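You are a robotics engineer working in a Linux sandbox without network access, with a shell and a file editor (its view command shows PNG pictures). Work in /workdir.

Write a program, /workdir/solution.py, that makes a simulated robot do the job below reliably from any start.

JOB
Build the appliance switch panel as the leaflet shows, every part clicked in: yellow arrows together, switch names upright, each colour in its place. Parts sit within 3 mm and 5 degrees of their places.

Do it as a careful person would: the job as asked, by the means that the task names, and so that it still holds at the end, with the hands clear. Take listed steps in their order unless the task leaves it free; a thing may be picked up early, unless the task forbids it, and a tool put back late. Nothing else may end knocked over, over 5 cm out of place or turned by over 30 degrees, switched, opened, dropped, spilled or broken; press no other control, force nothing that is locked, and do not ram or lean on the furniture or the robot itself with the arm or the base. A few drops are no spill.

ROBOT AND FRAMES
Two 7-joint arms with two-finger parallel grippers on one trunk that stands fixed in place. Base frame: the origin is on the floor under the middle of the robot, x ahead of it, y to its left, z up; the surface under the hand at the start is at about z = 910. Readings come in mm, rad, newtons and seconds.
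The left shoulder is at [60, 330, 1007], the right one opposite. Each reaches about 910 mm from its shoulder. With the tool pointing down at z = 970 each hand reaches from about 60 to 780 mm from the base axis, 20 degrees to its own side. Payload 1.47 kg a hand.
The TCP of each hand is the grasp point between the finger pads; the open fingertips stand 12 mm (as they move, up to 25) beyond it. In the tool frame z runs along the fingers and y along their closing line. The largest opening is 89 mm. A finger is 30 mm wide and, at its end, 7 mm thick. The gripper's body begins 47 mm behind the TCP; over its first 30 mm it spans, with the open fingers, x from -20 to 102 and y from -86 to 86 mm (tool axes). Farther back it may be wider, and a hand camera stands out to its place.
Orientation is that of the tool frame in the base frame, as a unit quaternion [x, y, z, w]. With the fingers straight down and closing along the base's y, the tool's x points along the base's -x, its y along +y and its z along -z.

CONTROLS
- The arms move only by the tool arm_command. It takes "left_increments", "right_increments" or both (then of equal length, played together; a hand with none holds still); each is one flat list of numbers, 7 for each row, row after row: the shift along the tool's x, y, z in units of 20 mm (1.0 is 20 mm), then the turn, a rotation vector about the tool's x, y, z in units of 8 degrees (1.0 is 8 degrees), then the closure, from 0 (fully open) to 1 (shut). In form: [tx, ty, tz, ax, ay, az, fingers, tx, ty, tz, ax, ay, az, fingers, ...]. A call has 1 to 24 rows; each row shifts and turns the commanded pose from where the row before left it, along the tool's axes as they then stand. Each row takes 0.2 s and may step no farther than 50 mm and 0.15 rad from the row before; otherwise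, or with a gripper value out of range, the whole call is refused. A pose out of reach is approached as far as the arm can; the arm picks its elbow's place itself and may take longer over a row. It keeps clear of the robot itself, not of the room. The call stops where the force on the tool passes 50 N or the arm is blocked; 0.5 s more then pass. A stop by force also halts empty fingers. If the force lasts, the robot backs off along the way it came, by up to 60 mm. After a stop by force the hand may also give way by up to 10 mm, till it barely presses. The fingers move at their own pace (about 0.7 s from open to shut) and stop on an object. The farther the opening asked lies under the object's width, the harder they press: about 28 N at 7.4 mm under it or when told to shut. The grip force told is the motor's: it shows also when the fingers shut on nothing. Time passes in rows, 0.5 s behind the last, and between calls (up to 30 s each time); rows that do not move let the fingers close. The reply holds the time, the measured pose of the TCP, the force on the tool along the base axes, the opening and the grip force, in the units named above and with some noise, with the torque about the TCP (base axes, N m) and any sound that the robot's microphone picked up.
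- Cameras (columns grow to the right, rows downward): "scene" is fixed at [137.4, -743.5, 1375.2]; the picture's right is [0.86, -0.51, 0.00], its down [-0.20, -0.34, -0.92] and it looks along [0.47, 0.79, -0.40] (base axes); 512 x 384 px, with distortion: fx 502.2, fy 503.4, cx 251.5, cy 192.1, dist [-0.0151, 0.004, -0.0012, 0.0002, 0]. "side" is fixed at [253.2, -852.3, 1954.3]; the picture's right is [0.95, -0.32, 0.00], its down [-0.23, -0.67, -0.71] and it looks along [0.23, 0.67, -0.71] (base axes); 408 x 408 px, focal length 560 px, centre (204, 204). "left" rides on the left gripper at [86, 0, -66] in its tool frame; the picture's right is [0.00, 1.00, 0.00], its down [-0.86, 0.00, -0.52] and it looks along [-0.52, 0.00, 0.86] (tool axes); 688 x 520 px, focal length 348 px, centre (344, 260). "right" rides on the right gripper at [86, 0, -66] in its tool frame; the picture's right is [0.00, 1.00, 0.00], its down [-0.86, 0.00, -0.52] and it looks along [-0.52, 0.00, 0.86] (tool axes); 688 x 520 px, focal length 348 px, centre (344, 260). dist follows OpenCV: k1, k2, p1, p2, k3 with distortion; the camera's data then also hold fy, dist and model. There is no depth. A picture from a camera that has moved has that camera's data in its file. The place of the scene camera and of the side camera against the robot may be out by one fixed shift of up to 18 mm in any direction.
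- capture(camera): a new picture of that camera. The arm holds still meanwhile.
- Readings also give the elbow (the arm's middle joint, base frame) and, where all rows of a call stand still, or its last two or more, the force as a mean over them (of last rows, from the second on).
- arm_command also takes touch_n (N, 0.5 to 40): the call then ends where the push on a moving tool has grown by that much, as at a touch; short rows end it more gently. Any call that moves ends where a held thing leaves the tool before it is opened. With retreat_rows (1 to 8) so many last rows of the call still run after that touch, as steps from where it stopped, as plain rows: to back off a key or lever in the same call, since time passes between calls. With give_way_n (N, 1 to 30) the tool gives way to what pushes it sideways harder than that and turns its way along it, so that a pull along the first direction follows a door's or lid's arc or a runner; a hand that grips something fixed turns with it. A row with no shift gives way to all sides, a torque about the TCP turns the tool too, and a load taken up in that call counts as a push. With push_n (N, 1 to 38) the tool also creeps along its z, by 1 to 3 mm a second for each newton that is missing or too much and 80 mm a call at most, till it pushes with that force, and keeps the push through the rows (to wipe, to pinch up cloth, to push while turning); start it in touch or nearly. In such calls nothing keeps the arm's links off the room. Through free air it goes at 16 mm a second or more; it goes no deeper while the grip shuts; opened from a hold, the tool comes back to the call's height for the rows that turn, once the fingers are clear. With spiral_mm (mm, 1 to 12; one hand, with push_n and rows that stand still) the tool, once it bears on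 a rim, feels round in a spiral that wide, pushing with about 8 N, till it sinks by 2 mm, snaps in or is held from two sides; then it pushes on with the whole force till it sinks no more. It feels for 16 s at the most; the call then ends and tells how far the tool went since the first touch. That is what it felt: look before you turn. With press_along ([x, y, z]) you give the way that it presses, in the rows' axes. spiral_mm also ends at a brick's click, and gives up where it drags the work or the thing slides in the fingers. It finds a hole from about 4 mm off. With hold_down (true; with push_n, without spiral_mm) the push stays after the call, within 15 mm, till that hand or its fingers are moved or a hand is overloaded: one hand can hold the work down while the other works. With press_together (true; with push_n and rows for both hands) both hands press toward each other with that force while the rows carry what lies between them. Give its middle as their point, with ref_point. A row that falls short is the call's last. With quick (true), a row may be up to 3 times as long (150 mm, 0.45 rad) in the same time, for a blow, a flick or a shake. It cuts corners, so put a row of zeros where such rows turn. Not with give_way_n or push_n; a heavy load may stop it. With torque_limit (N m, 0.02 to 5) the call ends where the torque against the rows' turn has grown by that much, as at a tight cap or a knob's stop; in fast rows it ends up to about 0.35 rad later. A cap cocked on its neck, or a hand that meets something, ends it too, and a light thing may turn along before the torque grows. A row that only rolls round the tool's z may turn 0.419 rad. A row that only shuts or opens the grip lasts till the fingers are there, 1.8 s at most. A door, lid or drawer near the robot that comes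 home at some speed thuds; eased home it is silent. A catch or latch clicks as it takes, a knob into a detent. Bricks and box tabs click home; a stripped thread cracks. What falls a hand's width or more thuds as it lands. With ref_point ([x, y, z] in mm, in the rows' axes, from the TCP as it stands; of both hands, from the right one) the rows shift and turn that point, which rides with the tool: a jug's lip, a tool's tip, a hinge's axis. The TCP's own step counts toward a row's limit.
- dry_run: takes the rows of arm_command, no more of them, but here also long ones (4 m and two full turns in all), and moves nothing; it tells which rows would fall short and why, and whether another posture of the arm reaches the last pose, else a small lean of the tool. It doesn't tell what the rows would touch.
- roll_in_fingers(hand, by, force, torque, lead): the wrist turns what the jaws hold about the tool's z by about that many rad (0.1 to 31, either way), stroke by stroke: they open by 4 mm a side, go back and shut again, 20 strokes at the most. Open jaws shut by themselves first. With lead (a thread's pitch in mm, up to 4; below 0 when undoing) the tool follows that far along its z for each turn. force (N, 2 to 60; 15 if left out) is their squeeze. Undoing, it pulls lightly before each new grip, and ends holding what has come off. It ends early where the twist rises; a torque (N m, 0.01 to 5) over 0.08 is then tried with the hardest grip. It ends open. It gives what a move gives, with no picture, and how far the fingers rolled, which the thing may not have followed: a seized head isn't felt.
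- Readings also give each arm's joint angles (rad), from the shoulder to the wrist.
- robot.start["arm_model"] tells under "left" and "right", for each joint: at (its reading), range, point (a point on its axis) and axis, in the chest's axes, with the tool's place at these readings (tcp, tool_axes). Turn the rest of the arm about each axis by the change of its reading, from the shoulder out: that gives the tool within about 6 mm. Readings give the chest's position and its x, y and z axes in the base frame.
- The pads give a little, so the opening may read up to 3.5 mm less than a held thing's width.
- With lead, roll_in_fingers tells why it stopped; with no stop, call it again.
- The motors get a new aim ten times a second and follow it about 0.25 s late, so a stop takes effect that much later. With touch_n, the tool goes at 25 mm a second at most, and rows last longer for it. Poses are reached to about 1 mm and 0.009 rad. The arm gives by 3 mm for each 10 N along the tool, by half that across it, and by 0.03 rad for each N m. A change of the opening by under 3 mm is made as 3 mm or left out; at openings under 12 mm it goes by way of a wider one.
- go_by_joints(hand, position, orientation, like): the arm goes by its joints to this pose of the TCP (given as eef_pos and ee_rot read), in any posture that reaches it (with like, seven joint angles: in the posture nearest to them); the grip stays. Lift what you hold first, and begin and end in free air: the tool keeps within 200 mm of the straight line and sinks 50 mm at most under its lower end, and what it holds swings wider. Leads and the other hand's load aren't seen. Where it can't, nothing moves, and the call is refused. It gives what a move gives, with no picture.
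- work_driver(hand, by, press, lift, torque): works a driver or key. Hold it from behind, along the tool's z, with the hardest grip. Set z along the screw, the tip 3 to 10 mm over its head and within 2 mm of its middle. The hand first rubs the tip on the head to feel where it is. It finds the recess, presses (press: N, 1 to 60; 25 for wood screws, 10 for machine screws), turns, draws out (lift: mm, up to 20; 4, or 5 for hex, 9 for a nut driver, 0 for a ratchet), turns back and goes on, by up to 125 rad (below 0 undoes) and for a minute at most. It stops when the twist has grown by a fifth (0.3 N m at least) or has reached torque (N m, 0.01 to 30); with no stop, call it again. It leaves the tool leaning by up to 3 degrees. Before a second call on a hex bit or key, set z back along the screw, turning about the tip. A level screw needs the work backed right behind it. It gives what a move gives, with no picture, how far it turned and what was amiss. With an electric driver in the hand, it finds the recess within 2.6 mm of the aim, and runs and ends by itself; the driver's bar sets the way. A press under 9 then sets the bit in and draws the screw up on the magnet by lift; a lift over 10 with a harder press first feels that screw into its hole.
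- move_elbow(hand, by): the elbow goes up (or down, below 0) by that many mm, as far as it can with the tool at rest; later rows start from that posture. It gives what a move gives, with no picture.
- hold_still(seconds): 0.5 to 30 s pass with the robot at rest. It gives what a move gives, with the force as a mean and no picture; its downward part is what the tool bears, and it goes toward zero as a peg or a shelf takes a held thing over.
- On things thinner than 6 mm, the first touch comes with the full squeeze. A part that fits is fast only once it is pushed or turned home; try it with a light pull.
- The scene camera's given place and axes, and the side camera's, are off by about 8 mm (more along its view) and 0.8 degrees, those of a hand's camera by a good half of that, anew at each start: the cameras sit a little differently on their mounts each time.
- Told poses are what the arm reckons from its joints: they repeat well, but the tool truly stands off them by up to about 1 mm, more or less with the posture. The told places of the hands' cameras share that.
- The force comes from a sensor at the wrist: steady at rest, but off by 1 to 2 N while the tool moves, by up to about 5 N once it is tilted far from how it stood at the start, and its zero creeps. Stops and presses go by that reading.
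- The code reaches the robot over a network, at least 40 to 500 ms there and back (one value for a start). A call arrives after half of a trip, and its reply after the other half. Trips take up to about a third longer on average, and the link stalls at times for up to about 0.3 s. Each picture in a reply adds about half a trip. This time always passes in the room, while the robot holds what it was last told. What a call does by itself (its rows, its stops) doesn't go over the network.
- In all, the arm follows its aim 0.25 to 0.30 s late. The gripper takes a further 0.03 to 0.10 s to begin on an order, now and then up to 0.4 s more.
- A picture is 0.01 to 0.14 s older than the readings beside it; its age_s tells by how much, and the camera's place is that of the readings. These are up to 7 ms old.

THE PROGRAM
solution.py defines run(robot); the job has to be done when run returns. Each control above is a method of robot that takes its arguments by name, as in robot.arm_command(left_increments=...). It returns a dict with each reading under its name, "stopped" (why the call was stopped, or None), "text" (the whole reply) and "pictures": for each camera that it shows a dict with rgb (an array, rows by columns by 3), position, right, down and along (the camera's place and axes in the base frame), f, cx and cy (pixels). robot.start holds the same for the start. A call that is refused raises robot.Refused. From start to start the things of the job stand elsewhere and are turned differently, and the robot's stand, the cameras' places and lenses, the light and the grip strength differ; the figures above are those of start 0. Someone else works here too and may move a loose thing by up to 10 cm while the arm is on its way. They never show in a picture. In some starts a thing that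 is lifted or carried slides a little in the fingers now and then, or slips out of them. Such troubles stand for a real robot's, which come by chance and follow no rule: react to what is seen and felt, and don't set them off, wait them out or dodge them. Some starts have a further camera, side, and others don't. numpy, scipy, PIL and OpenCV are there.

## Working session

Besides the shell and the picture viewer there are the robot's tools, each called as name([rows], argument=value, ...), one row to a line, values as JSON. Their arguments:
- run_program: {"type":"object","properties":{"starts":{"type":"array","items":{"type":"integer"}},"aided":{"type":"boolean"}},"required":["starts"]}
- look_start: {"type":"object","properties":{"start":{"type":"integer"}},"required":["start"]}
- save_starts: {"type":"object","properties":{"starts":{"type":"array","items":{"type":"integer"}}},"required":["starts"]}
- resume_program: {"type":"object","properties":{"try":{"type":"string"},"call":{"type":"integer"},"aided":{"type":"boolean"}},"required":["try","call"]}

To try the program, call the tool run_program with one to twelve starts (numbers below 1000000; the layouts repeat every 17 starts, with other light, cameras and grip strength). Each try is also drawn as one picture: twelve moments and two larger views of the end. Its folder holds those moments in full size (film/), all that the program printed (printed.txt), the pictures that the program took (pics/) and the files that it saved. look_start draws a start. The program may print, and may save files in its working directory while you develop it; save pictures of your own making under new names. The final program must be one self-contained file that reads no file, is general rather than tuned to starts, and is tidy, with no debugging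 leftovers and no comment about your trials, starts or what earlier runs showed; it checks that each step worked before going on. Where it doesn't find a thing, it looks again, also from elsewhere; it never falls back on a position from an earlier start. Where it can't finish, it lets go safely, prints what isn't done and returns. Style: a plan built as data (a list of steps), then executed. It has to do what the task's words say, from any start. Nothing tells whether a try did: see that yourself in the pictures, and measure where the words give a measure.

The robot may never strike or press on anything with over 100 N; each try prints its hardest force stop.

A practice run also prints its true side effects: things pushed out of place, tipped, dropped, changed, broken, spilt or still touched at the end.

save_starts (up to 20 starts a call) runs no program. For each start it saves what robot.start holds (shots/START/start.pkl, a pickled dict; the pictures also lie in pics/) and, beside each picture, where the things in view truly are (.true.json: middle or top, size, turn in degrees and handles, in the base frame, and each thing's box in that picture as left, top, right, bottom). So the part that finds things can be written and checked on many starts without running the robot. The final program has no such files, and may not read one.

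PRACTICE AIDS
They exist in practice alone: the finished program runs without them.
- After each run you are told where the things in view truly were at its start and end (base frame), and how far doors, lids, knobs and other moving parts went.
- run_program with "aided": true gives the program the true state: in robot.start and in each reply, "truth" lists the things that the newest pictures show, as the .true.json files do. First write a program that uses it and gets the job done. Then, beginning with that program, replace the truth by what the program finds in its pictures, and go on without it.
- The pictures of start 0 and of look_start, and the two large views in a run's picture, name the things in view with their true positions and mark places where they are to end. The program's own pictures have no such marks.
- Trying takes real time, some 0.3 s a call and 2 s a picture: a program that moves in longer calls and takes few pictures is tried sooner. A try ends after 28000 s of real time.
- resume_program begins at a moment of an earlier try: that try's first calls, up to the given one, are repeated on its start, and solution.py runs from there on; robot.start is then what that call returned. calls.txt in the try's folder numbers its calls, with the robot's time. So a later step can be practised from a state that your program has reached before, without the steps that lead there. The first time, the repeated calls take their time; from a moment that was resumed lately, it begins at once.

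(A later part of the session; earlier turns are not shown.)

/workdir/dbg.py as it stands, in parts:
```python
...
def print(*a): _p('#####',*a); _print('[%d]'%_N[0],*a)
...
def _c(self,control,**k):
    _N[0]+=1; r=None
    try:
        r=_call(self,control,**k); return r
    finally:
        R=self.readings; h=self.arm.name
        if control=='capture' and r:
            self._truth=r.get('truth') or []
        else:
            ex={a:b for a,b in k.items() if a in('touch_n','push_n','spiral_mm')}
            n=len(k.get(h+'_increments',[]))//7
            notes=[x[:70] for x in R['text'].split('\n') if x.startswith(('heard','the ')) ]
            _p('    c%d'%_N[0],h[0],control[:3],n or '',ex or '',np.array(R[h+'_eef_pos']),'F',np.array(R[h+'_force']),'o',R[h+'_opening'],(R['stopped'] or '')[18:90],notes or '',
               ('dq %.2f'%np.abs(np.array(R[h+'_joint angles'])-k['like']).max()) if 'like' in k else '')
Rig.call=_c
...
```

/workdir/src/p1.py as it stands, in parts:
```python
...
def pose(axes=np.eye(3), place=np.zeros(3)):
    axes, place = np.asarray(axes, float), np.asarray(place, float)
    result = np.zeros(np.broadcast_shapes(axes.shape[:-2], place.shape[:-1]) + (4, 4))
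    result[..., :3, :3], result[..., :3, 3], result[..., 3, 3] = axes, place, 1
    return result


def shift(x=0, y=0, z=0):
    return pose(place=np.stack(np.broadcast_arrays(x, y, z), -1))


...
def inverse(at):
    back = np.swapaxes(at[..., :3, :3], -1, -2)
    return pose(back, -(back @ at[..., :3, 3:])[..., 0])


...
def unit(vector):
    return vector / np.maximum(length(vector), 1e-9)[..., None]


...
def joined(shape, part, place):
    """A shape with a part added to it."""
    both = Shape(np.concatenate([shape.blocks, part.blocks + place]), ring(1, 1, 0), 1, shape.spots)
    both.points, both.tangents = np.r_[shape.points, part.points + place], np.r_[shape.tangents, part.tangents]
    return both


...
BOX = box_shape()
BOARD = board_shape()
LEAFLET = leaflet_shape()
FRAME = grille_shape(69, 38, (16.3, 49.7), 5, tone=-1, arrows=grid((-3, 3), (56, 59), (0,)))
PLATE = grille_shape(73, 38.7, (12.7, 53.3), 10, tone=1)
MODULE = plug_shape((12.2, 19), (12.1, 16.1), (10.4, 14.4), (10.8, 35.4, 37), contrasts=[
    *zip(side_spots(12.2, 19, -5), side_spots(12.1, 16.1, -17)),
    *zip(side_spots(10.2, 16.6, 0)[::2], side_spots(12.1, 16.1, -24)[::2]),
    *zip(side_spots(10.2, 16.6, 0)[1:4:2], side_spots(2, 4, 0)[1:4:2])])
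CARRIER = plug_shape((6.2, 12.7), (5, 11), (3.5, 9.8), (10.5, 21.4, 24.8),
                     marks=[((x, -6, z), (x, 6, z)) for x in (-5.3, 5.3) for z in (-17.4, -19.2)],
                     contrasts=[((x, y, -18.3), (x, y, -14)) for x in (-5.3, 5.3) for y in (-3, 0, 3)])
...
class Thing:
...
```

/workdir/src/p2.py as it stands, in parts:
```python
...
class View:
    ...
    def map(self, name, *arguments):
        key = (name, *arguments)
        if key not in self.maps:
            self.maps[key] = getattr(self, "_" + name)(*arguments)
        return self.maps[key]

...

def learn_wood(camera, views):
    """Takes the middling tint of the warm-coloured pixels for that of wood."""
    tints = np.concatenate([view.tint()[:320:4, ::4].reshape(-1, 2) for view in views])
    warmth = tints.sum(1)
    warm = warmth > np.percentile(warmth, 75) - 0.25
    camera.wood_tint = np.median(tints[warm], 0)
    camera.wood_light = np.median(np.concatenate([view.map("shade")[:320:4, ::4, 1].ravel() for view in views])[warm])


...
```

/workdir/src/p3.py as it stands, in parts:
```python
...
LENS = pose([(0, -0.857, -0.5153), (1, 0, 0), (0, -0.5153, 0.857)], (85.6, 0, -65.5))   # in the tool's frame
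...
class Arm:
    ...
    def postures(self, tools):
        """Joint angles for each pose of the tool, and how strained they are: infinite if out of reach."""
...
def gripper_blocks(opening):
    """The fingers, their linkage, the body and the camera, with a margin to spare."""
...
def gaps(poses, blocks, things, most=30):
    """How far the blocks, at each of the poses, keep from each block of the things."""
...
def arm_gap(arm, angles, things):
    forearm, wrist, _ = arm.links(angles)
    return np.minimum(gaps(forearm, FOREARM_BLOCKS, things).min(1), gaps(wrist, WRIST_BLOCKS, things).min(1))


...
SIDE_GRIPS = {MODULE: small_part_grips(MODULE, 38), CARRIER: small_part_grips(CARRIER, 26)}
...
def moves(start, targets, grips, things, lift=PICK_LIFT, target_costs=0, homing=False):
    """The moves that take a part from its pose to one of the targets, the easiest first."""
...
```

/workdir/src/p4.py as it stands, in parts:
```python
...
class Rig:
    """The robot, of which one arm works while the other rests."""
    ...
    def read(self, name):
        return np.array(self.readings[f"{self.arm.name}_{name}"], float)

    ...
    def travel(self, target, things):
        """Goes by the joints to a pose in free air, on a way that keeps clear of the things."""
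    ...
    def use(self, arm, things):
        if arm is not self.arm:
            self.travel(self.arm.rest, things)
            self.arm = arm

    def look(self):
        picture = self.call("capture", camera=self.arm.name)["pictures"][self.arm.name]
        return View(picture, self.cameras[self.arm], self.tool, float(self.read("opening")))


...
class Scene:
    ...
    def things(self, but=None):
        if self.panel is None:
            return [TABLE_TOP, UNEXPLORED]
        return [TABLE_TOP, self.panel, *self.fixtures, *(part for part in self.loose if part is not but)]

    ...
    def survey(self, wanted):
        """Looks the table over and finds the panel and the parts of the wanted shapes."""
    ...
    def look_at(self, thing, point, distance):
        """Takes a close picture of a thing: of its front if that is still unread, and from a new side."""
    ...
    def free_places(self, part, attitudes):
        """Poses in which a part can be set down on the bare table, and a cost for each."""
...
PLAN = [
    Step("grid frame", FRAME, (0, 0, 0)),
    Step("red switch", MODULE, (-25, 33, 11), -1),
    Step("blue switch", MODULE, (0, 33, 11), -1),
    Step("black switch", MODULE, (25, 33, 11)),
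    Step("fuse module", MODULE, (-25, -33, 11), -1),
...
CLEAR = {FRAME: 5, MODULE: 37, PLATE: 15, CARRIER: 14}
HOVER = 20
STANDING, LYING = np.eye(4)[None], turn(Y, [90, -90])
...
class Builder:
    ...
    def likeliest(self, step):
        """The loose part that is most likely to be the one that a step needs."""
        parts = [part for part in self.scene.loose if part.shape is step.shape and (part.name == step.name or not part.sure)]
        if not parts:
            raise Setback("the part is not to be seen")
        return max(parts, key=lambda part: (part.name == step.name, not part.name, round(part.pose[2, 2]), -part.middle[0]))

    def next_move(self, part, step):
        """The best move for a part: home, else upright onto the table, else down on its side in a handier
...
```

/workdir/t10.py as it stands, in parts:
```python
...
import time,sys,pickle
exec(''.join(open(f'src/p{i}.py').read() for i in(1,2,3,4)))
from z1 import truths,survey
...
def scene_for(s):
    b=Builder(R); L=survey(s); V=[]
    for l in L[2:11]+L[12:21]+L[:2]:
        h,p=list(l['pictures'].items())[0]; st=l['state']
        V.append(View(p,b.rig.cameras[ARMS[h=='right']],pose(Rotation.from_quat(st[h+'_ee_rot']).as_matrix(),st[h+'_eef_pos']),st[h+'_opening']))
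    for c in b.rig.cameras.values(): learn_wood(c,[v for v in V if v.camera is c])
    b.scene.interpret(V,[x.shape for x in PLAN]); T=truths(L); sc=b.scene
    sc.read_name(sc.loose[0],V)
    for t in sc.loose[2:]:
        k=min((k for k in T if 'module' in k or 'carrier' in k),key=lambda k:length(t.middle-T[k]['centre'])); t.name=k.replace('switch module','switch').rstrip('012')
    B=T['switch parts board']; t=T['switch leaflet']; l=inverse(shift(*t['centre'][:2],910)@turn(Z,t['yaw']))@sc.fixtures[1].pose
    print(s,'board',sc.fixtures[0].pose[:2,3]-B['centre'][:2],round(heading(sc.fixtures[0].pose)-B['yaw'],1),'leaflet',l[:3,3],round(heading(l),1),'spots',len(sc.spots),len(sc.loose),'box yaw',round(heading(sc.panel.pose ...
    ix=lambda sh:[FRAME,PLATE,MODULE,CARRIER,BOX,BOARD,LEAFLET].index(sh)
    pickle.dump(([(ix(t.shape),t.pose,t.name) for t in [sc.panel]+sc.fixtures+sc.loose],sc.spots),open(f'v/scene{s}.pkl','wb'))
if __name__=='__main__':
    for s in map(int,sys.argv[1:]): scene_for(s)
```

```bash
cd /workdir; cat > t11.py <<'EOF'
import time,sys,pickle
exec(''.join(open(f'src/p{i}.py').read() for i in(1,2,3,4)))
np.set_printoptions(precision=1,suppress=True,linewidth=200)
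class Fake:
    class Refused(Exception): pass
    def __init__(s,n):
        s.start=dict(pickle.load(open(f'shots/{n}/start.pkl','rb'))); s.n=0
    def go_by_joints(s,hand,position,like,orientation):
        s.n+=1; return {'text':'','stopped':None,hand+'_eef_pos':position,hand+'_ee_rot':orientation,hand+'_joint angles':like}
def put(rig,T):
    a,c=rig.arm.postures(T[None]); assert np.isfinite(c[0]); h=rig.arm.name
    rig.readings={**rig.readings,**rig.robot.go_by_joints(h,T[:3,3],a[0],Rotation.from_matrix(T[:3,:3]).as_quat())}
def fingers(rig,o): rig.readings={**rig.readings,rig.arm.name+'_opening':o}
class FV:
    def __init__(s,T): s.pose=T@LENS
Rig.fingers=fingers; Rig.look=lambda r:FV(r.tool)
def load(s):
    b=Builder(Fake(s)); sc=b.scene; rig=b.rig
    sc.interpret=lambda *a:0
    globals()['learn_wood']=lambda *a:0
    sc.survey([])
    th,sc.spots=pickle.load(open(f'v/scene{s}.pkl','rb')); th=[Thing([FRAME,PLATE,MODULE,CARRIER,BOX,BOARD,LEAFLET][i],p,n) for i,p,n in th]
    sc.panel,sc.fixtures,sc.loose=th[0],th[1:3],th[3:]
    return b,sc,rig
def sim(s):
    t0=time.time(); b,sc,rig=load(s); out=[]
    def insp(p):
        while len(p.views)<2: sc.look_at(p,p.middle,165 if p.shape in SIDE_GRIPS else 230)
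        p.sure=True
    sc.inspect=insp
    for i in range(2): sc.look_at(sc.panel,sc.panel.pose[:3,3],210)
    for step in PLAN:
        o=step.name[:3]+step.name.split()[1][0]+':'
        for k in range(6):
          try:
            part=b.likeliest(step); insp(part); p,m,h=b.next_move(part,step)
            tl=lambda T:'%.0f'%(np.degrees(np.arccos(min(1,-T[2,2])))*np.sign(T[2,0]+1e-6))
            sort=[g is m.grips for g in SIDE_GRIPS.get(p.shape,[])]
            o+=' %s%s%s%s(%s>%s c%.1f)'%('' if p is part else 'NEIGH',m.arm.name[0],'H' if h else 'U' if m.target[2,2]>.9 else 'L',sort.index(True) or '' if any(sort) else '',tl(p.pose@m.grip),tl(m.target@m.grip),m.cost) if not h or m.cost>1.3 else ''
            rig.use(m.arm,sc.things()); rig.fingers(m.grips.opening); rig.travel(shift(z=45)@p.pose@m.grip,sc.things())
            rig.fingers(m.grips.width); rig.load=Thing(p.shape,inverse(m.grip))
            rig.travel(shift(z=CLEAR[p.shape]+HOVER if h else 45)@m.target@m.grip,sc.things(p)); rig.load=None
            if h:
                sc.loose.remove(p); sc.panel.shape=joined(sc.panel.shape,p.shape,np.array(step.seat)); break
            p.pose=m.target; p.views=[rig.look()]
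          except Setback as e:
            o+=' !!!'+str(e); rig.load=None; put(rig,rig.arm.rest)
            if k>1: break
        out.append(o)
    print(s,'t%.0f'%(time.time()-t0),rig.robot.n,' | '.join(out),flush=True)
if __name__=='__main__':
    for s in map(int,sys.argv[1:]): sim(s)
EOF
export OMP_NUM_THREADS=1 OPENBLAS_NUM_THREADS=1; (timeout 500 python3 t11.py 0 1 2 > /tmp/a.txt 2>&1 &) ; time timeout 500 python3 t11.py 8 9 14 > /tmp/b.txt 2>&1; cat /tmp/a.txt /tmp/b.txt
```

```text
0 t42 229 grif: | reds: lU(52>-38 c1.0) !!!there is no free way for the arm lU(52>-38 c1.0) !!!there is no free way for the arm lU(52>-38 c1.0) !!!there is no free way for the arm | blus: NEIGHrU(46>-38 c0.8) NEIGHlL(8>8 c0.8) NEIGHrL(-27>-38 c0.9) NEIGHlU(52>-38 c1.4) !!!there is no free way for the arm | blas: rU(-22>68 c1.3) | fusm: | fusm: lU(-38>52 c0.7) | fusm: rU(59>-30 c1.3) | facp: | brof: lL(1>23 c2.6) lU(60>-30 c2.5) | blaf: lL2(30>37 c2.9) lU(60>-30 c2.6) | redf: lU2(61>-30 c2.8)
1 t36 233 grif: | reds: lL(-24>-23 c0.6) lU(52>-38 c0.6) rH(-12>-12 c1.3) | blus: NEIGHlU(-22>52 c1.4) NEIGHlL(23>22 c2.4) NEIGHlU(54>-30 c4.4) NEIGHrU(-30>60 c2.3) NEIGHrL(15>15 c0.8) NEIGHlU(15>15 c0.2) | blas: | fusm: | fusm: lU(52>-38 c0.7) | fusm: rU(52>-38 c0.9) !!!there is no free way for the arm rU(52>-38 c0.9) !!!there is no free way for the arm rU(52>-38 c0.9) !!!there is no free way for the arm | facp: | brof: NEIGHlL(0>0 c1.4) NEIGHlL(0>0 c1.4) NEIGHlL(0>0 c1.4) NEIGHlL(0>0 c1.4) NEIGHlL(0>0 c1.4) NEIGHlL(0>0 c1.4) | blaf: lL(0>0 c1.6) lU(60>-30 c2.5) | redf:
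8 t28 178 grif: | reds: lL(-0>0 c0.5) lU(52>-38 c0.6) | blus: lH(18>18 c1.3) | blas: lH(-24>-24 c1.7) | fusm: | fusm: rU(-30>60 c1.7) | fusm: rU(43>-38 c0.5) | facp: | brof: lU(-14>68 c1.9) | blaf: lU(-13>68 c2.0) | redf: lL(3>0 c1.3) rU(60>-30 c2.6)
9 t39 259 grif: | reds: lU(52>-38 c0.8) | blus: rL(23>23 c0.6) lU(52>-38 c0.6) | blas: rL(37>38 c0.8) lU(52>-38 c0.6) | fusm: rU(-37>53 c0.9) | fusm: rL(15>15 c0.6) lU(52>-38 c0.6) | fusm: rL3(14>30 c0.4) lU(-38>52 c0.7) | facp: | brof: lU(-15>68 c2.0) | blaf: lL(-3>0 c1.5) rU(60>-30 c2.6) | redf: lU(-26>52 c1.7)
14 t39 234 grif: | reds: lL(23>23 c0.6) rU(52>-38 c0.6) | blus: lU(-21>-23 c0.2) | blas: lU(51>-38 c0.8) | fusm: rH(-18>-18 c1.4) | fusm: lU(52>-38 c0.7) | fusm: rL(-8>-8 c0.5) lU(52>-38 c0.6) | facp: | brof: lL(7>0 c1.4) lU(60>-30 c2.5) | blaf: lL(-3>0 c1.6) lU(60>-30 c2.5) | redf: lL3(5>0 c1.3) lU(60>-30 c2.5)
real	1m45.570s
user	1m36.915s
sys	0m0.148s
```

```bash
cd /workdir; cat > t12.py <<'EOF'
from t11 import *
b,sc,rig=load(1)
sc.loose=[t for t in sc.loose if t.name not in('grid frame','red switch')]
p=[t for t in sc.loose if t.name=='blue switch'][0]; print(p.pose)
for att in (STANDING,LYING):
    places,costs=sc.free_places(p,att)
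    for g in SIDE_GRIPS[MODULE]:
        t0=time.time(); f=moves(p.pose,places,g,sc.things(p),target_costs=costs); print(len(f),f and f[0].cost,time.time()-t0)
f=moves(p.pose,places,SIDE_GRIPS[MODULE][0],sc.things(p),target_costs=costs)
places,costs=sc.free_places(p,STANDING)
for m in f[::len(f)//40+1][:14]:
    print(m.target[:3,3],m.target[:3,2],len(moves(m.target,places,SIDE_GRIPS[MODULE][0],sc.things(p),target_costs=costs)))
b,sc,rig=load(0)
sc.loose=[t for t in sc.loose if t.name not in('grid frame',)]
p=[t for t in sc.loose if t.name=='red switch'][0]; p.sure=True
p,m,h=b.next_move(p,PLAN[1])
for T in (p.pose@m.grip,m.target@m.grip):
    q,c=m.arm.postures((shift(z=45)@T)[None]); print(T[:3,3],T[:3,2],q,c,gaps((shift(z=45)@T)[None],gripper_blocks(52),sc.things()).min(),arm_gap(m.arm,q,sc.things()))
    vias = [shift(*(up * Z + back * unit(m.arm.shoulder - T[:3, 3]) * (1, 1, 0))) @shift(z=45)@ T for up, back in ((50, 0), (110, 0), (190, 0), (60, 40), (110, 70), (180, 150))]
    print(m.arm.postures(np.array(vias)))
EOF
python3 t12.py
```

```text
[[ -0.   -1.    0.1 714.8]
 [  0.   -0.1  -1.   95.4]
 [  1.   -0.    0.  930.8]
 [  0.    0.    0.    1. ]]
0 [] 0.03985404968261719
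0 [] 0.033925771713256836
0 [] 0.03348684310913086
0 [] 0.0015506744384765625
0 [] 0.010293960571289062
0 [] 0.011887073516845703
0 [] 0.01399683952331543
0 [] 0.013234615325927734
0 [] 0.012062549591064453
0 [] 0.001371622085571289
[654.9 276.7 953.3] [ 0.8 -0.1 -0.6] [[-1.4  1.   1.7  2.2 -1.9  0.7  1.2]] [0.3] 27.580098902379643 [30.]
(array([[-1.4,  1. ,  1.8,  2.1, -1.7,  0.8,  1.1],
       [ 1.7, -0.9, -1.3,  2.1, -1.5,  0.8,  0.9],
       [ 1.5, -0.5, -1.2,  1.9, -1. ,  0.6,  0.7],
       [ 1.6, -1. , -1.2,  2.3, -1.7,  0.8,  1.1],
       [ 1.5, -1. , -1. ,  2.3, -1.5,  0.8,  1. ],
       [ 0.8, -0.8, -0.5,  2.4, -0.8,  0.6,  0.6]]), array([0.3, 0.3, 0.1, 0.3, 0.3, 0.1]))
[304.1 141.2 950.2] [ 0.3  0.5 -0.8] [[ 1.5 -0.4 -0.4  2.4 -0.6  1.6 -0.8]] [0.] 30.0 [30.]
(array([[ 1.5, -0.4, -0.3,  2.2, -0.6,  1.7, -0.8],
       [ 1.5, -0.4, -0.3,  2.1, -0.6,  1.9, -0.9],
       [ 2.2, -0.5, -0.7,  1.8, -0.8,  2.3, -0.8],
       [ 2.5, -0.9, -0.8,  2.2, -0.8,  2.3, -0.3],
       [ 1.5, -0.6, -0.2,  2.2, -0.6,  2. , -0.8],
       [ 1.6, -0.7, -0.1,  2.1, -0.5,  2.3, -0.8]]), array([0. , 0. , 0.1, 0.3, inf, inf]))
```

```bash
cd /workdir; ls; wc -l src/*.py dbg.py; cat mk.sh; cat src/p1.py
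```

```text
__pycache__
cams8.pkl
dbg.py
e1.py
e2.py
e3.py
e4.py
e5.py
e6.py
geo.py
geo2.py
k0.py
kin.py
kin_.py
lib0.py
lib1.py
lib2.py
mk.sh
mont.py
pics
runs
shots
solution.py
src
start0
t1.py
t10.py
t11.py
t12.py
t2.py
t3.py
t4.py
t5.py
t6.py
t7.py
t8.py
t9.py
tl.py
u.py
v
z1.py
z2.py
  247 src/p1.py
  389 src/p2.py
  247 src/p3.py
  576 src/p4.py
   99 dbg.py
 1558 total
#!/bin/sh
cd /workdir; cat src/p1.py src/p2.py src/p3.py src/p4.py > solution.py; [ "$1" = final ] || cat dbg.py >> solution.py; python3 -m py_compile solution.py; wc -l solution.py
"""Builds the appliance switch panel of the leaflet.

The hand cameras survey the table, and models of the things are fitted to the pictures. Each part
is then picked up, stood upright on the table first if it lies on its side, set into its place and
pressed until it is heard to click. Lengths are in mm, and a pose is a 4 x 4 matrix.
"""
from dataclasses import dataclass, field
from functools import cache, cached_property
from itertools import permutations, product

import cv2
import numpy as np
from scipy.spatial.transform import Rotation

# ---------------------------------------------------------------------------------------- poses

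X, Y, Z = np.eye(3)
TABLE = 910.0


def pose(axes=np.eye(3), place=np.zeros(3)):
    axes, place = np.asarray(axes, float), np.asarray(place, float)
    result = np.zeros(np.broadcast_shapes(axes.shape[:-2], place.shape[:-1]) + (4, 4))
    result[..., :3, :3], result[..., :3, 3], result[..., 3, 3] = axes, place, 1
    return result


def shift(x=0, y=0, z=0):
    return pose(place=np.stack(np.broadcast_arrays(x, y, z), -1))


def rotation(vector):
    vector = np.asarray(vector, float)
    return Rotation.from_rotvec(vector.reshape(-1, 3)).as_matrix().reshape(vector.shape + (3,))


def turn(axis, degrees):
    return pose(rotation(np.radians(degrees)[..., None] * axis))


def inverse(at):
    back = np.swapaxes(at[..., :3, :3], -1, -2)
    return pose(back, -(back @ at[..., :3, 3:])[..., 0])


def nudged(at, step):
    """The pose moved by step[:3] and turned about its own origin by step[3:], in base axes."""
    return pose(rotation(step[..., 3:]) @ at[..., :3, :3], at[..., :3, 3] + step[..., :3])


def difference(new, old):
    """The step that nudges the old pose into the new one."""
    spin = Rotation.from_matrix(new[:3, :3] @ old[:3, :3].T).as_rotvec()
    return np.concatenate([new[:3, 3] - old[:3, 3], spin])


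def carry(at, points):
    return points @ np.swapaxes(at[..., :3, :3], -1, -2) + at[..., None, :3, 3]


def chain(*sets):
    """Every product of one pose out of each set."""
    result = np.eye(4)[None]
    for poses in sets:
        result = (result[:, None] @ np.reshape(poses, (1, -1, 4, 4))).reshape(-1, 4, 4)
    return result


def grid(*ranges):
    return np.stack(np.meshgrid(*ranges, indexing="ij"), -1).reshape(-1, len(ranges)).astype(float)


def length(vector):
    return np.linalg.norm(vector, axis=-1)


def unit(vector):
    return vector / np.maximum(length(vector), 1e-9)[..., None]


def dot(a, b):
    return (a * b).sum(-1)


# --------------------------------------------------------------------------------------- shapes

def block(*spans):
    """Lower and upper corner of a box; a span is (from, to), or a half width about zero."""
    return np.array([sorted(span) if np.ndim(span) else (-span, span) for span in spans], float).T


def corners(blocks):
    return np.array([list(product(*one.T)) for one in blocks])


def ring(x, y, z):
    """The four edges of a level rectangle."""
    (x0, y0), (x1, y1) = block(x, y)
    points = [(x0, y0, z), (x1, y0, z), (x1, y1, z), (x0, y1, z)]
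    return [(points[i - 1], points[i]) for i in range(4)]


def posts(x, y, top, bottom):
    return [((a * x, b * y, top), (a * x, b * y, bottom)) for a in (-1, 1) for b in (-1, 1)]


def blocked(starts, ends, blocks, inset=0.2):
    """Whether each straight line passes through any of the blocks."""
    way = (ends - starts)[..., None, :]
    way = np.where(np.abs(way) < 1e-9, 1e-9, way)
    near = (blocks[:, 0] + inset - starts[..., None, :]) / way
    far = (blocks[:, 1] - inset - starts[..., None, :]) / way
    enter, leave = np.minimum(near, far).max(-1), np.maximum(near, far).min(-1)
    return ((enter < leave) & (leave > 0) & (enter < 1)).any(-1)


def sphere_points(count):
    height, around = np.linspace(-1, 1, 2 * count + 1)[1::2], np.arange(count) * 2.39996
    return np.c_[np.sqrt(1 - height ** 2)[:, None] * np.c_[np.cos(around), np.sin(around)], height]


SIGHT_LINES = sphere_points(300)


class Shape:
    """Solid blocks, the edges that show in a picture, and spots on the faces that are not wood.

    The origin is the middle of the front face, z points out of it and y toward the yellow arrow.
    The tone is 1 for a light thing and -1 for a dark one; the arrows are spots that are yellow.
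    """

    def __init__(self, blocks, edges, spacing, spots=(), contrasts=(), tone=0, arrows=()):
        self.blocks, self.tone, self.arrows = np.array(blocks), tone, np.reshape(arrows, (-1, 3))
        self.corners = corners(self.blocks).reshape(-1, 3)
        self.middle = (self.corners.min(0) + self.corners.max(0)) / 2
        points, tangents = [], []
        for start, end in np.array(edges, float):
            count = max(1, round(length(end - start) / spacing))
            points += list(start + (end - start) * (np.arange(count)[:, None] + 0.6) / (count + 0.2))
            tangents += [unit(end - start)] * count
        self.points, self.tangents = np.array(points), np.array(tangents)
        self.spots = np.reshape(spots, (-1, 3)).astype(float)
        self.contrasts = np.reshape(contrasts, (-1, 2, 3)).astype(float)   # a light and a dark spot

    @cached_property
    def seen_from(self):
        """For each line of sight, which edge points, spots and contrasts face the camera."""
        def seen(points):
            return ~blocked(points[None], points + 500 * SIGHT_LINES[:, None], self.blocks)
        return seen(self.points), seen(self.spots), seen(self.contrasts[:, 0]) & seen(self.contrasts[:, 1])


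def joined(shape, part, place):
    """A shape with a part added to it."""
    both = Shape(np.concatenate([shape.blocks, part.blocks + place]), ring(1, 1, 0), 1, shape.spots)
    both.points, both.tangents = np.r_[shape.points, part.points + place], np.r_[shape.tangents, part.tangents]
    return both


def side_spots(x, y, z):
    """Two spots on each side face of a block, at one height."""
    return ([(a * x, b * y / 2, z) for a in (-1, 1) for b in (-1, 1)]
            + [(a * x / 2, b * y, z) for a in (-1, 1) for b in (-1, 1)])


def plug_shape(head, body, foot, depths, marks=(), contrasts=()):
    """A head on a narrower body that tapers to a foot: a module or a fuse carrier."""
    neck, taper, end = np.negative(depths)
    edges = (ring(*head, 0) + ring(*head, neck) + posts(*head, 0, neck) + posts(*body, neck, taper)
             + ring(*body, taper) + ring(*foot, end) + list(marks))
    blocks = [block(*head, (neck, 0)), block(*body, (taper, neck)), block(*foot, (end, taper))]
    spots = side_spots(*head, neck / 2) + side_spots(*body, neck - 3) + side_spots(*body, taper + 2)
    spots += [(a * foot[0] / 2, b * foot[1] / 2, z) for a in (-1, 1) for b in (-1, 1) for z in (0, end)]
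    return Shape(blocks, edges, depths[-1] / 7, spots, contrasts)


def grille_shape(half, window_x, window_y, thickness, **marks):
    """A square sheet with two windows and a bar between them: the frame or the plate."""
    (near, far), z = window_y, (-thickness, 0)
    blocks, edges = [block(window_x, near, z)], ring(half, half, 0)
    for side in (-1, 1):
        blocks += [block(window_x, (side * far, side * half), z), block((side * window_x, side * half), half, z)]
        edges += ring(window_x, (side * near, side * far), 0)
    spots = [(x, y, 0) for x, y in grid((-55, -20, 20, 55), (-60, 0, 60))] + list(grid((-55, 55), (-30, 30), (0,)))
    return Shape(blocks, edges, 11, spots, **marks)


def box_shape():
    walls = [block((s * 70, s * 73), 73, (-45, 0)) for s in (-1, 1)]
    walls += [block(70, (s * 70, s * 73), (-45, 0)) for s in (-1, 1)]
    edges = ring(73, 73, 0) + ring(70, 70, 0) + ring(73, 73, -45) + posts(73, 73, 0, -45) + ring(100, 95, -45)
    return Shape(walls + [block(100, 95, (-85, -45))], edges, 16, grid((-64, 0, 64), (-64, 0, 64), (-5,)),
                 tone=1, arrows=np.r_[grid((-3, 3), (42, 46), (-42,)), grid((-3, 3), (80, 84), (-44.5,))])


def leaflet_shape():
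    """The sheet, in its own plane, with its origin at the middle of its lower edge."""
    edges = ring(210, (0, 297), 0) + [((x, 6, 0), (x, 262, 0)) for x in (-102, 0, 102)]
    return Shape([block(210, (0, 297), (-90, 0))], edges, 25, grid(np.arange(-190, 191, 38), (6, 125), (0,)))


def board_shape():
    """The parts board with its three nests, and the rails for the frame and the plate."""
    nests = [block((-350, -320), (y - 22, y + 22), (0, 13)) for y in (40, -20, -80)]
    rails = [block((x - 6, x + 6), (-101, 21), (0, 14)) for x in (-264, -156, 161, 269)]
    return Shape([block(360, 135, (-9, 0))] + nests + rails, ring(360, 135, 0), 40)


BOX = box_shape()
BOARD = board_shape()
LEAFLET = leaflet_shape()
FRAME = grille_shape(69, 38, (16.3, 49.7), 5, tone=-1, arrows=grid((-3, 3), (56, 59), (0,)))
PLATE = grille_shape(73, 38.7, (12.7, 53.3), 10, tone=1)
MODULE = plug_shape((12.2, 19), (12.1, 16.1), (10.4, 14.4), (10.8, 35.4, 37), contrasts=[
    *zip(side_spots(12.2, 19, -5), side_spots(12.1, 16.1, -17)),
    *zip(side_spots(10.2, 16.6, 0)[::2], side_spots(12.1, 16.1, -24)[::2]),
    *zip(side_spots(10.2, 16.6, 0)[1:4:2], side_spots(2, 4, 0)[1:4:2])])
CARRIER = plug_shape((6.2, 12.7), (5, 11), (3.5, 9.8), (10.5, 21.4, 24.8),
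                     marks=[((x, -6, z), (x, 6, z)) for x in (-5.3, 5.3) for z in (-17.4, -19.2)],
                     contrasts=[((x, y, -18.3), (x, y, -14)) for x in (-5.3, 5.3) for y in (-3, 0, 3)])


def fingertip(opening):
    """How far the fingertips stand beyond the tool's centre point."""
    return np.sqrt(55 ** 2 - (opening / 2 - 9) ** 2) - 30.04


def finger_blocks(opening):
    inner, tip = opening / 2, fingertip(opening)
    sizes = ((15, 7, 0, 11), (15, 12.5, 11, 42), (16, 27, 36, 62))
    return np.array([block(x, (side * inner, side * (inner + thick)), (tip - back, tip - front))
                     for x, thick, front, back in sizes for side in (-1, 1)])


@dataclass(eq=False)
class Thing:
    shape: Shape
    pose: np.ndarray
    name: str = ""
    sure: bool = False   # whether the name was read from close by
    views: list = field(default_factory=list)   # the close pictures of it since it last moved

    @property
    def middle(self):
        return carry(self.pose, self.shape.middle[None])[0]
```

```bash
cd /workdir; cat src/p3.py
```

```text
# ------------------------------------------------------------------------------------- reaching

JOINT_RANGES = np.array([(-3.054, 3.054), (-2.024, 2.059), (-3.054, 3.054), (-0.052, 3.159),
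                         (-3.054, 3.054), (0.15, 2.75), (-3.054, 3.054)]).T
UPPER_ARM, FOREARM, HAND = np.array([(52.5, 0, 293), (-77.5, 0, 342.5), (-76, 0, 246.8)])
SWIVELS = np.radians([10, -15, 35, 60])
DOWNWARD = turn(Y, 180)
LENS = pose([(0, -0.857, -0.5153), (1, 0, 0), (0, -0.5153, 0.857)], (85.6, 0, -65.5))   # in the tool's frame


def angle_about(axis, start, end):
    return np.arctan2(dot(np.cross(start, end), axis), dot(start, end))


class Arm:
    """The geometry of one arm."""

    def __init__(self, name, side):
        self.name, self.side = name, side
        self.shoulder = np.array([60.0, 330 * side, 1007])
        self.signs = np.array([-side, 1, -side, 1, -side, 1, -side])
        self.rest = shift(280, 480 * side, 1230) @ turn(Z, 150 * side) @ DOWNWARD

    def links(self, angles):
        """The poses of the forearm and of the wrist, both at the wrist's centre, and of the tool."""
        a = [pose(rotation(angle[..., None] * axis))
             for angle, axis in zip(np.moveaxis(angles * self.signs, -1, 0), (Z, Y, Z, Y, Z, Y, Z))]
        forearm = shift(*self.shoulder) @ a[0] @ a[1] @ a[2] @ shift(*UPPER_ARM) @ a[3] @ shift(*FOREARM)
        wrist = forearm @ a[4] @ a[5]
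        return forearm, wrist, wrist @ shift(*HAND) @ a[6] @ turn(Z, 180)

    def postures(self, tools):
        """Joint angles for each pose of the tool, and how strained they are: infinite if out of reach."""
        place, along, closing = (tools[:, None, :3, column] for column in (3, 2, 1))
        upper, lower = length(UPPER_ARM), length(FOREARM)
        upper_bend, lower_bend = np.arctan2(UPPER_ARM[0], UPPER_ARM[2]), np.arctan2(-FOREARM[0], FOREARM[2])
        swivel = -self.side * SWIVELS[:, None]
        aim = wrist = place - HAND[2] * along
        for _ in range(10):
            wrist = 0.3 * wrist + 0.7 * aim
            span, out = length(wrist - self.shoulder)[..., None], unit(wrist - self.shoulder)
            level = unit(np.cross(Z, out))
            raised = np.cos(swivel) * np.cross(out, level) - np.sin(swivel) * level
            cosine = np.clip((upper ** 2 + span ** 2 - lower ** 2) / (2 * upper * span), -1, 1)
            elbow = cosine * out + np.sqrt(1 - cosine ** 2) * raised
            axis4, onward = np.cross(raised, out), unit(wrist - self.shoulder - upper * elbow)
            axis5 = np.cos(lower_bend) * onward + np.sin(lower_bend) * np.cross(axis4, onward)
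            axis6 = unit(np.cross(axis5, along))
            aim = place - HAND[2] * along - HAND[0] * np.cross(axis6, along)
        axis3 = np.cos(upper_bend) * elbow - np.sin(upper_bend) * np.cross(axis4, elbow)
        axis2 = unit(np.cross(Z, axis3))
        axis2 *= np.where(dot(axis2, level + axis4) < 0, -1, 1)[..., None]
        axes = (Y, Z, axis2, axis3, axis4, axis5, axis6, along, -closing)
        angles = self.signs * np.stack([angle_about(axes[i + 1], axes[i], axes[i + 2]) for i in range(7)], -1)
        room = np.minimum(angles - JOINT_RANGES[0], JOINT_RANGES[1] - angles).min(-1)
        span = span[..., 0]
        strain = (0.3 * np.abs(SWIVELS - SWIVELS[0]) + 2 * np.maximum(0.45 - room, 0)
                  + np.maximum(span - 612, 0) / 40 + np.maximum(330 - span, 0) / 100)
        strain[(room < 0.1) | (span > 641) | (span < 240) | (wrist[..., 0] < 190) | (length(aim - wrist) > 1)] = np.inf
        best = np.arange(len(tools)), strain.argmin(1)
        return angles[best], strain[best]


ARMS = Arm("left", 1), Arm("right", -1)
FOREARM_BLOCKS = np.array([block(58, 70, (-300, 50))])
WRIST_BLOCKS = np.array([block((-122, 52), 66, (-52, 90))])
TABLE_TOP = Thing(Shape([block(2000, 2000, (-200, 0))], ring(1, 1, 0), 1), shift(z=TABLE))


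def gripper_blocks(opening):
    """The fingers, their linkage, the body and the camera, with a margin to spare."""
    linkage = np.interp(opening, (0, 38, 89), (55, 70, 86))
    body = np.array([block(20, linkage, (-80, -30)), block(27, 52, (-75, -47)), block(37, 60, (-165, -75)),
                     block((20, 113), 15, (-110, -64)), block((-58, -36), 17, (-115, -78))])
    closing = max(fingertip(opening - 14) - fingertip(opening), 0)
    return np.concatenate([finger_blocks(opening) + [(-0.5, -1.2, 0), (0.5, 1.2, closing)], body + [[-3], [3]]])


def gaps(poses, blocks, things, most=30):
    """How far the blocks, at each of the poses, keep from each block of the things."""
    solid_poses = np.concatenate([thing.pose @ pose(place=thing.shape.blocks.mean(1)) for thing in things])
    solid_halves = np.concatenate([thing.shape.blocks[:, 1] - thing.shape.blocks.mean(1) for thing in things])
    halves, back = blocks[:, 1] - blocks.mean(1), inverse(solid_poses)
    centres = carry(back, carry(poses, blocks.mean(1)).reshape(-1, 3)).reshape(len(back), len(poses), len(blocks), 3)
    rough = length(np.maximum(np.abs(centres) - solid_halves[:, None, None], 0)) - length(halves)
    solid, at, piece = np.nonzero(rough < most)
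    edges = np.swapaxes(back[solid, :3, :3] @ poses[at, :3, :3], 1, 2)
    crossed = unit(np.cross(edges[:, None], np.eye(3)[:, None])).reshape(-1, 9, 3)
    axes = np.concatenate([np.broadcast_to(np.eye(3), edges.shape), edges, crossed], 1)
    apart = (np.abs(axes @ centres[solid, at, piece, :, None]) - np.abs(axes) @ solid_halves[solid, :, None]
             - np.abs(axes @ np.swapaxes(edges, 1, 2)) @ halves[piece, :, None]).max((1, 2))
    result = np.full((len(poses), len(back)), float(most))
    np.minimum.at(result, (at, solid), apart)
    return result


def crowding(tools, opening, things, least=1.0):
    """A cost for how near the gripper comes to the things: infinite where it would touch."""
    room = gaps(tools, gripper_blocks(opening), things, least + 11) - least
    return np.where(room.min(1) < 0, np.inf, 0.7 * (np.exp(-np.maximum(room, 0) / 2.5) * (room < 11)).sum(1))


def arm_gap(arm, angles, things):
    forearm, wrist, _ = arm.links(angles)
    return np.minimum(gaps(forearm, FOREARM_BLOCKS, things).min(1), gaps(wrist, WRIST_BLOCKS, things).min(1))


def effort(arm, tools, lift, things):
    """A cost for the arm's reaching each pose of the tool, and the pose so much above it."""
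    angles, low = arm.postures(tools)
    low[arm_gap(arm, angles, things) < 8] = np.inf
    return np.maximum(low, arm.postures(shift(z=lift) @ tools)[1])


def joint_route(arm, start, goal, opening, things, load=None):
    """Postures from one to another, between which the joints can go evenly without touching anything.

    The load is a thing whose pose is given in the tool's frame.
    """
    def room(angles):
        tools = arm.links(angles)[2]
        least = np.minimum(gaps(tools, gripper_blocks(opening), things).min(1), arm_gap(arm, angles, things))
        return least if load is None else np.minimum(least, gaps(tools @ load.pose, load.shape.blocks, things).min(1))

    ends = arm.links(np.array([start, goal]))[2]
    end_room = room(np.array([start, goal]))

    @cache
    def free(i, j):
        angles = np.linspace(nodes[i], nodes[j], 6 + int(np.abs(nodes[i] - nodes[j]).max() / 0.04))[1:-1]
        from_ends = length(arm.links(angles)[2][:, None, :3, 3] - ends[:, :3, 3])
        return (room(angles) >= np.minimum((0.7 * end_room + 0.15 * from_ends).min(1), 24)).all()

    vias = [shift(*(up * Z + back * unit(arm.shoulder - end[:3, 3]) * (1, 1, 0))) @ end
            for end in ends for up, back in ((50, 0), (110, 0), (190, 0), (60, 40), (110, 70), (180, 150))]
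    angles, strain = arm.postures(np.array(vias + [shift(430, 250 * arm.side, 1200) @ turn(Z, 180) @ DOWNWARD]))
    nodes = [start, goal, *angles[np.isfinite(strain)]]
    travel = length((np.array(nodes)[:, None] - nodes) * (1, 1, 1, 1, 0.5, 0.5, 0.2)) + 0.2
    routes = [(0, *middle, 1) for count in range(4) for middle in permutations(range(2, len(nodes)), count)]
    for route in sorted(routes, key=lambda route: travel[route[:-1], route[1:]].sum()):
        if all(map(free, route[:-1], route[1:])):
            return [nodes[i] for i in route]
    return None


def viewpoints(point, distance, things):
    """Poses of the tool from which the camera has a clear look at a point, and their sight lines."""
    slants = np.concatenate([np.eye(4)[None], chain(turn(Z, np.arange(0, 360, 30)), turn(Y, [25, 45]))])
    lenses = chain(shift(*point), slants, DOWNWARD, turn(Z, np.arange(0, 360, 30)), turn(X, -6), shift(z=-distance))
    tools = lenses @ inverse(LENS)
    good = (tools[:, 2, 2] < -0.55) & np.isfinite(crowding(tools, 89, things, 18))
    around = point + grid((-14, 14), (-14, 14), (6,))
    for thing in things:
        back = inverse(thing.pose)
        good &= blocked(carry(back, around), carry(back, lenses[:, None, :3, 3]), thing.shape.blocks).sum(1) < 2
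    return tools[good], unit(lenses[good, :3, 3] - point)


# ------------------------------------------------------------------------------------- gripping

@dataclass
class Grips:
    """Ways to grip a thing across one width, as poses of the tool in the thing's frame."""
    poses: np.ndarray
    costs: np.ndarray
    width: float
    opening: float   # of the fingers as they come


def pad_on(face, width, tips):
    """For poses of the fingertips, which points of a face the pads cover."""
    points = carry(inverse(tips), face)
    return (np.abs(points[..., 0]) < 14.5) & (points[..., 2] < -0.3) & (points[..., 2] > -30)


def side_grips(shape, width, spare=14, aside=0, across=np.eye(4)):
    """Grips on a small part from all round: across the ends of its head, or across all of it turned."""
    points = carry(inverse(across), corners(shape.blocks[:1 if np.allclose(across, np.eye(4)) else 3])).reshape(-1, 3)
    low, high = points.min(0), points.max(0)
    face = grid(np.linspace(low[0], high[0], 12), (0,), np.linspace(low[2], high[2], 12))
    tips = chain(shift(*(low + high) / 2), turn(Y, np.arange(0, 360, 7.5)), turn(Z, [0, 180]),
                 pose(place=grid(np.arange(-12, 13, 6), (0,), np.arange(-2, 15, 2))))
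    covered = pad_on(face, width, tips).mean(1) * (high - low)[0] * (high - low)[2]
    poses = across @ shift(y=aside) @ tips[covered > 50] @ shift(z=-fingertip(width))
    return Grips(poses, 60 / covered[covered > 50], width, width + spare)


def top_grips(shape, width, depths, spare):
    """Grips from the front with which a part can go home, the fingers reaching so deep at most."""
    poses, costs = [], []
    for (rank, depth), lean, flip in product(enumerate(depths), np.arange(-24, 25, 6), (0, 180)):
        slope = np.tan(np.radians(abs(lean)))
        corner = min(15, depth / max(3 * slope, 1e-6)) * np.sign(lean)
        poses.append(shift(corner, 0, -depth) @ turn(Y, 180 + lean) @ shift(x=15 * np.sign(lean))
                     @ turn(Z, flip) @ shift(z=-fingertip(width)))
        costs.append(abs(lean) / 14 + 1.5 * rank)
    return Grips(np.array(poses), np.array(costs), width, width + spare)


def small_part_grips(shape, width):
    """All grips on a small part, the preferred sort first."""
    sizes = np.ptp(shape.corners, axis=0)
    return [side_grips(shape, width), side_grips(shape, width, 11, 3), side_grips(shape, width, 11, -3),
            side_grips(shape, sizes[2], 16, across=turn(X, 90)), side_grips(shape, sizes[0], across=turn(Z, 90))]


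HOME_GRIPS = {FRAME: top_grips(FRAME, 32.6, (11, 3.8), 14), PLATE: top_grips(PLATE, 26.2, (5.5,), 16),
              MODULE: top_grips(MODULE, 38, (8,), 12), CARRIER: top_grips(CARRIER, 26, (8,), 12)}
SIDE_GRIPS = {MODULE: small_part_grips(MODULE, 38), CARRIER: small_part_grips(CARRIER, 26)}
PICK_LIFT = 45


@dataclass
class Move:
    """One carrying of a part by one arm with one grip."""
    arm: Arm
    grips: Grips
    grip: np.ndarray
    target: np.ndarray
    cost: float


def moves(start, targets, grips, things, lift=PICK_LIFT, target_costs=0, homing=False):
    """The moves that take a part from its pose to one of the targets, the easiest first."""
    picks = start @ grips.poses
    costs = grips.costs + np.maximum(0.75 + picks[:, 2, 2], 0)
    if not homing:
        places = targets[0] @ grips.poses
        costs = costs + np.maximum(0.75 + places[:, 2, 2], 0) + np.where(places[:, 2, 2] > -0.3, np.inf, 0)
        costs[costs < np.inf] += crowding(places[costs < np.inf], grips.opening, [TABLE_TOP], 3)
    costs[picks[:, 2, 2] > -0.4] = np.inf
    costs[costs < np.inf] += crowding(picks[costs < np.inf], grips.opening, things)
    order = np.argsort(costs)[:np.isfinite(costs).sum()]
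    kept = order[np.unique(np.round(grips.poses[order, :3, :3], 2) + 0, axis=0, return_index=True)[1]]
    found = []
    for arm in ARMS if len(kept) else ():
        to_pick = costs[kept] + effort(arm, picks[kept], PICK_LIFT, things)
        for i in np.argsort(to_pick)[:min(np.isfinite(to_pick).sum(), 18 if homing else 8)]:
            tools = targets @ grips.poses[kept[i]]
            totals = to_pick[i] + target_costs + effort(arm, tools, lift, things)
            if not homing:
                totals += crowding(tools, grips.opening, things, 2.5)
            found += [Move(arm, grips, grips.poses[kept[i]], target, total)
                      for target, total in zip(targets, totals) if total < np.inf]
    return sorted(found, key=lambda move: move.cost)
```

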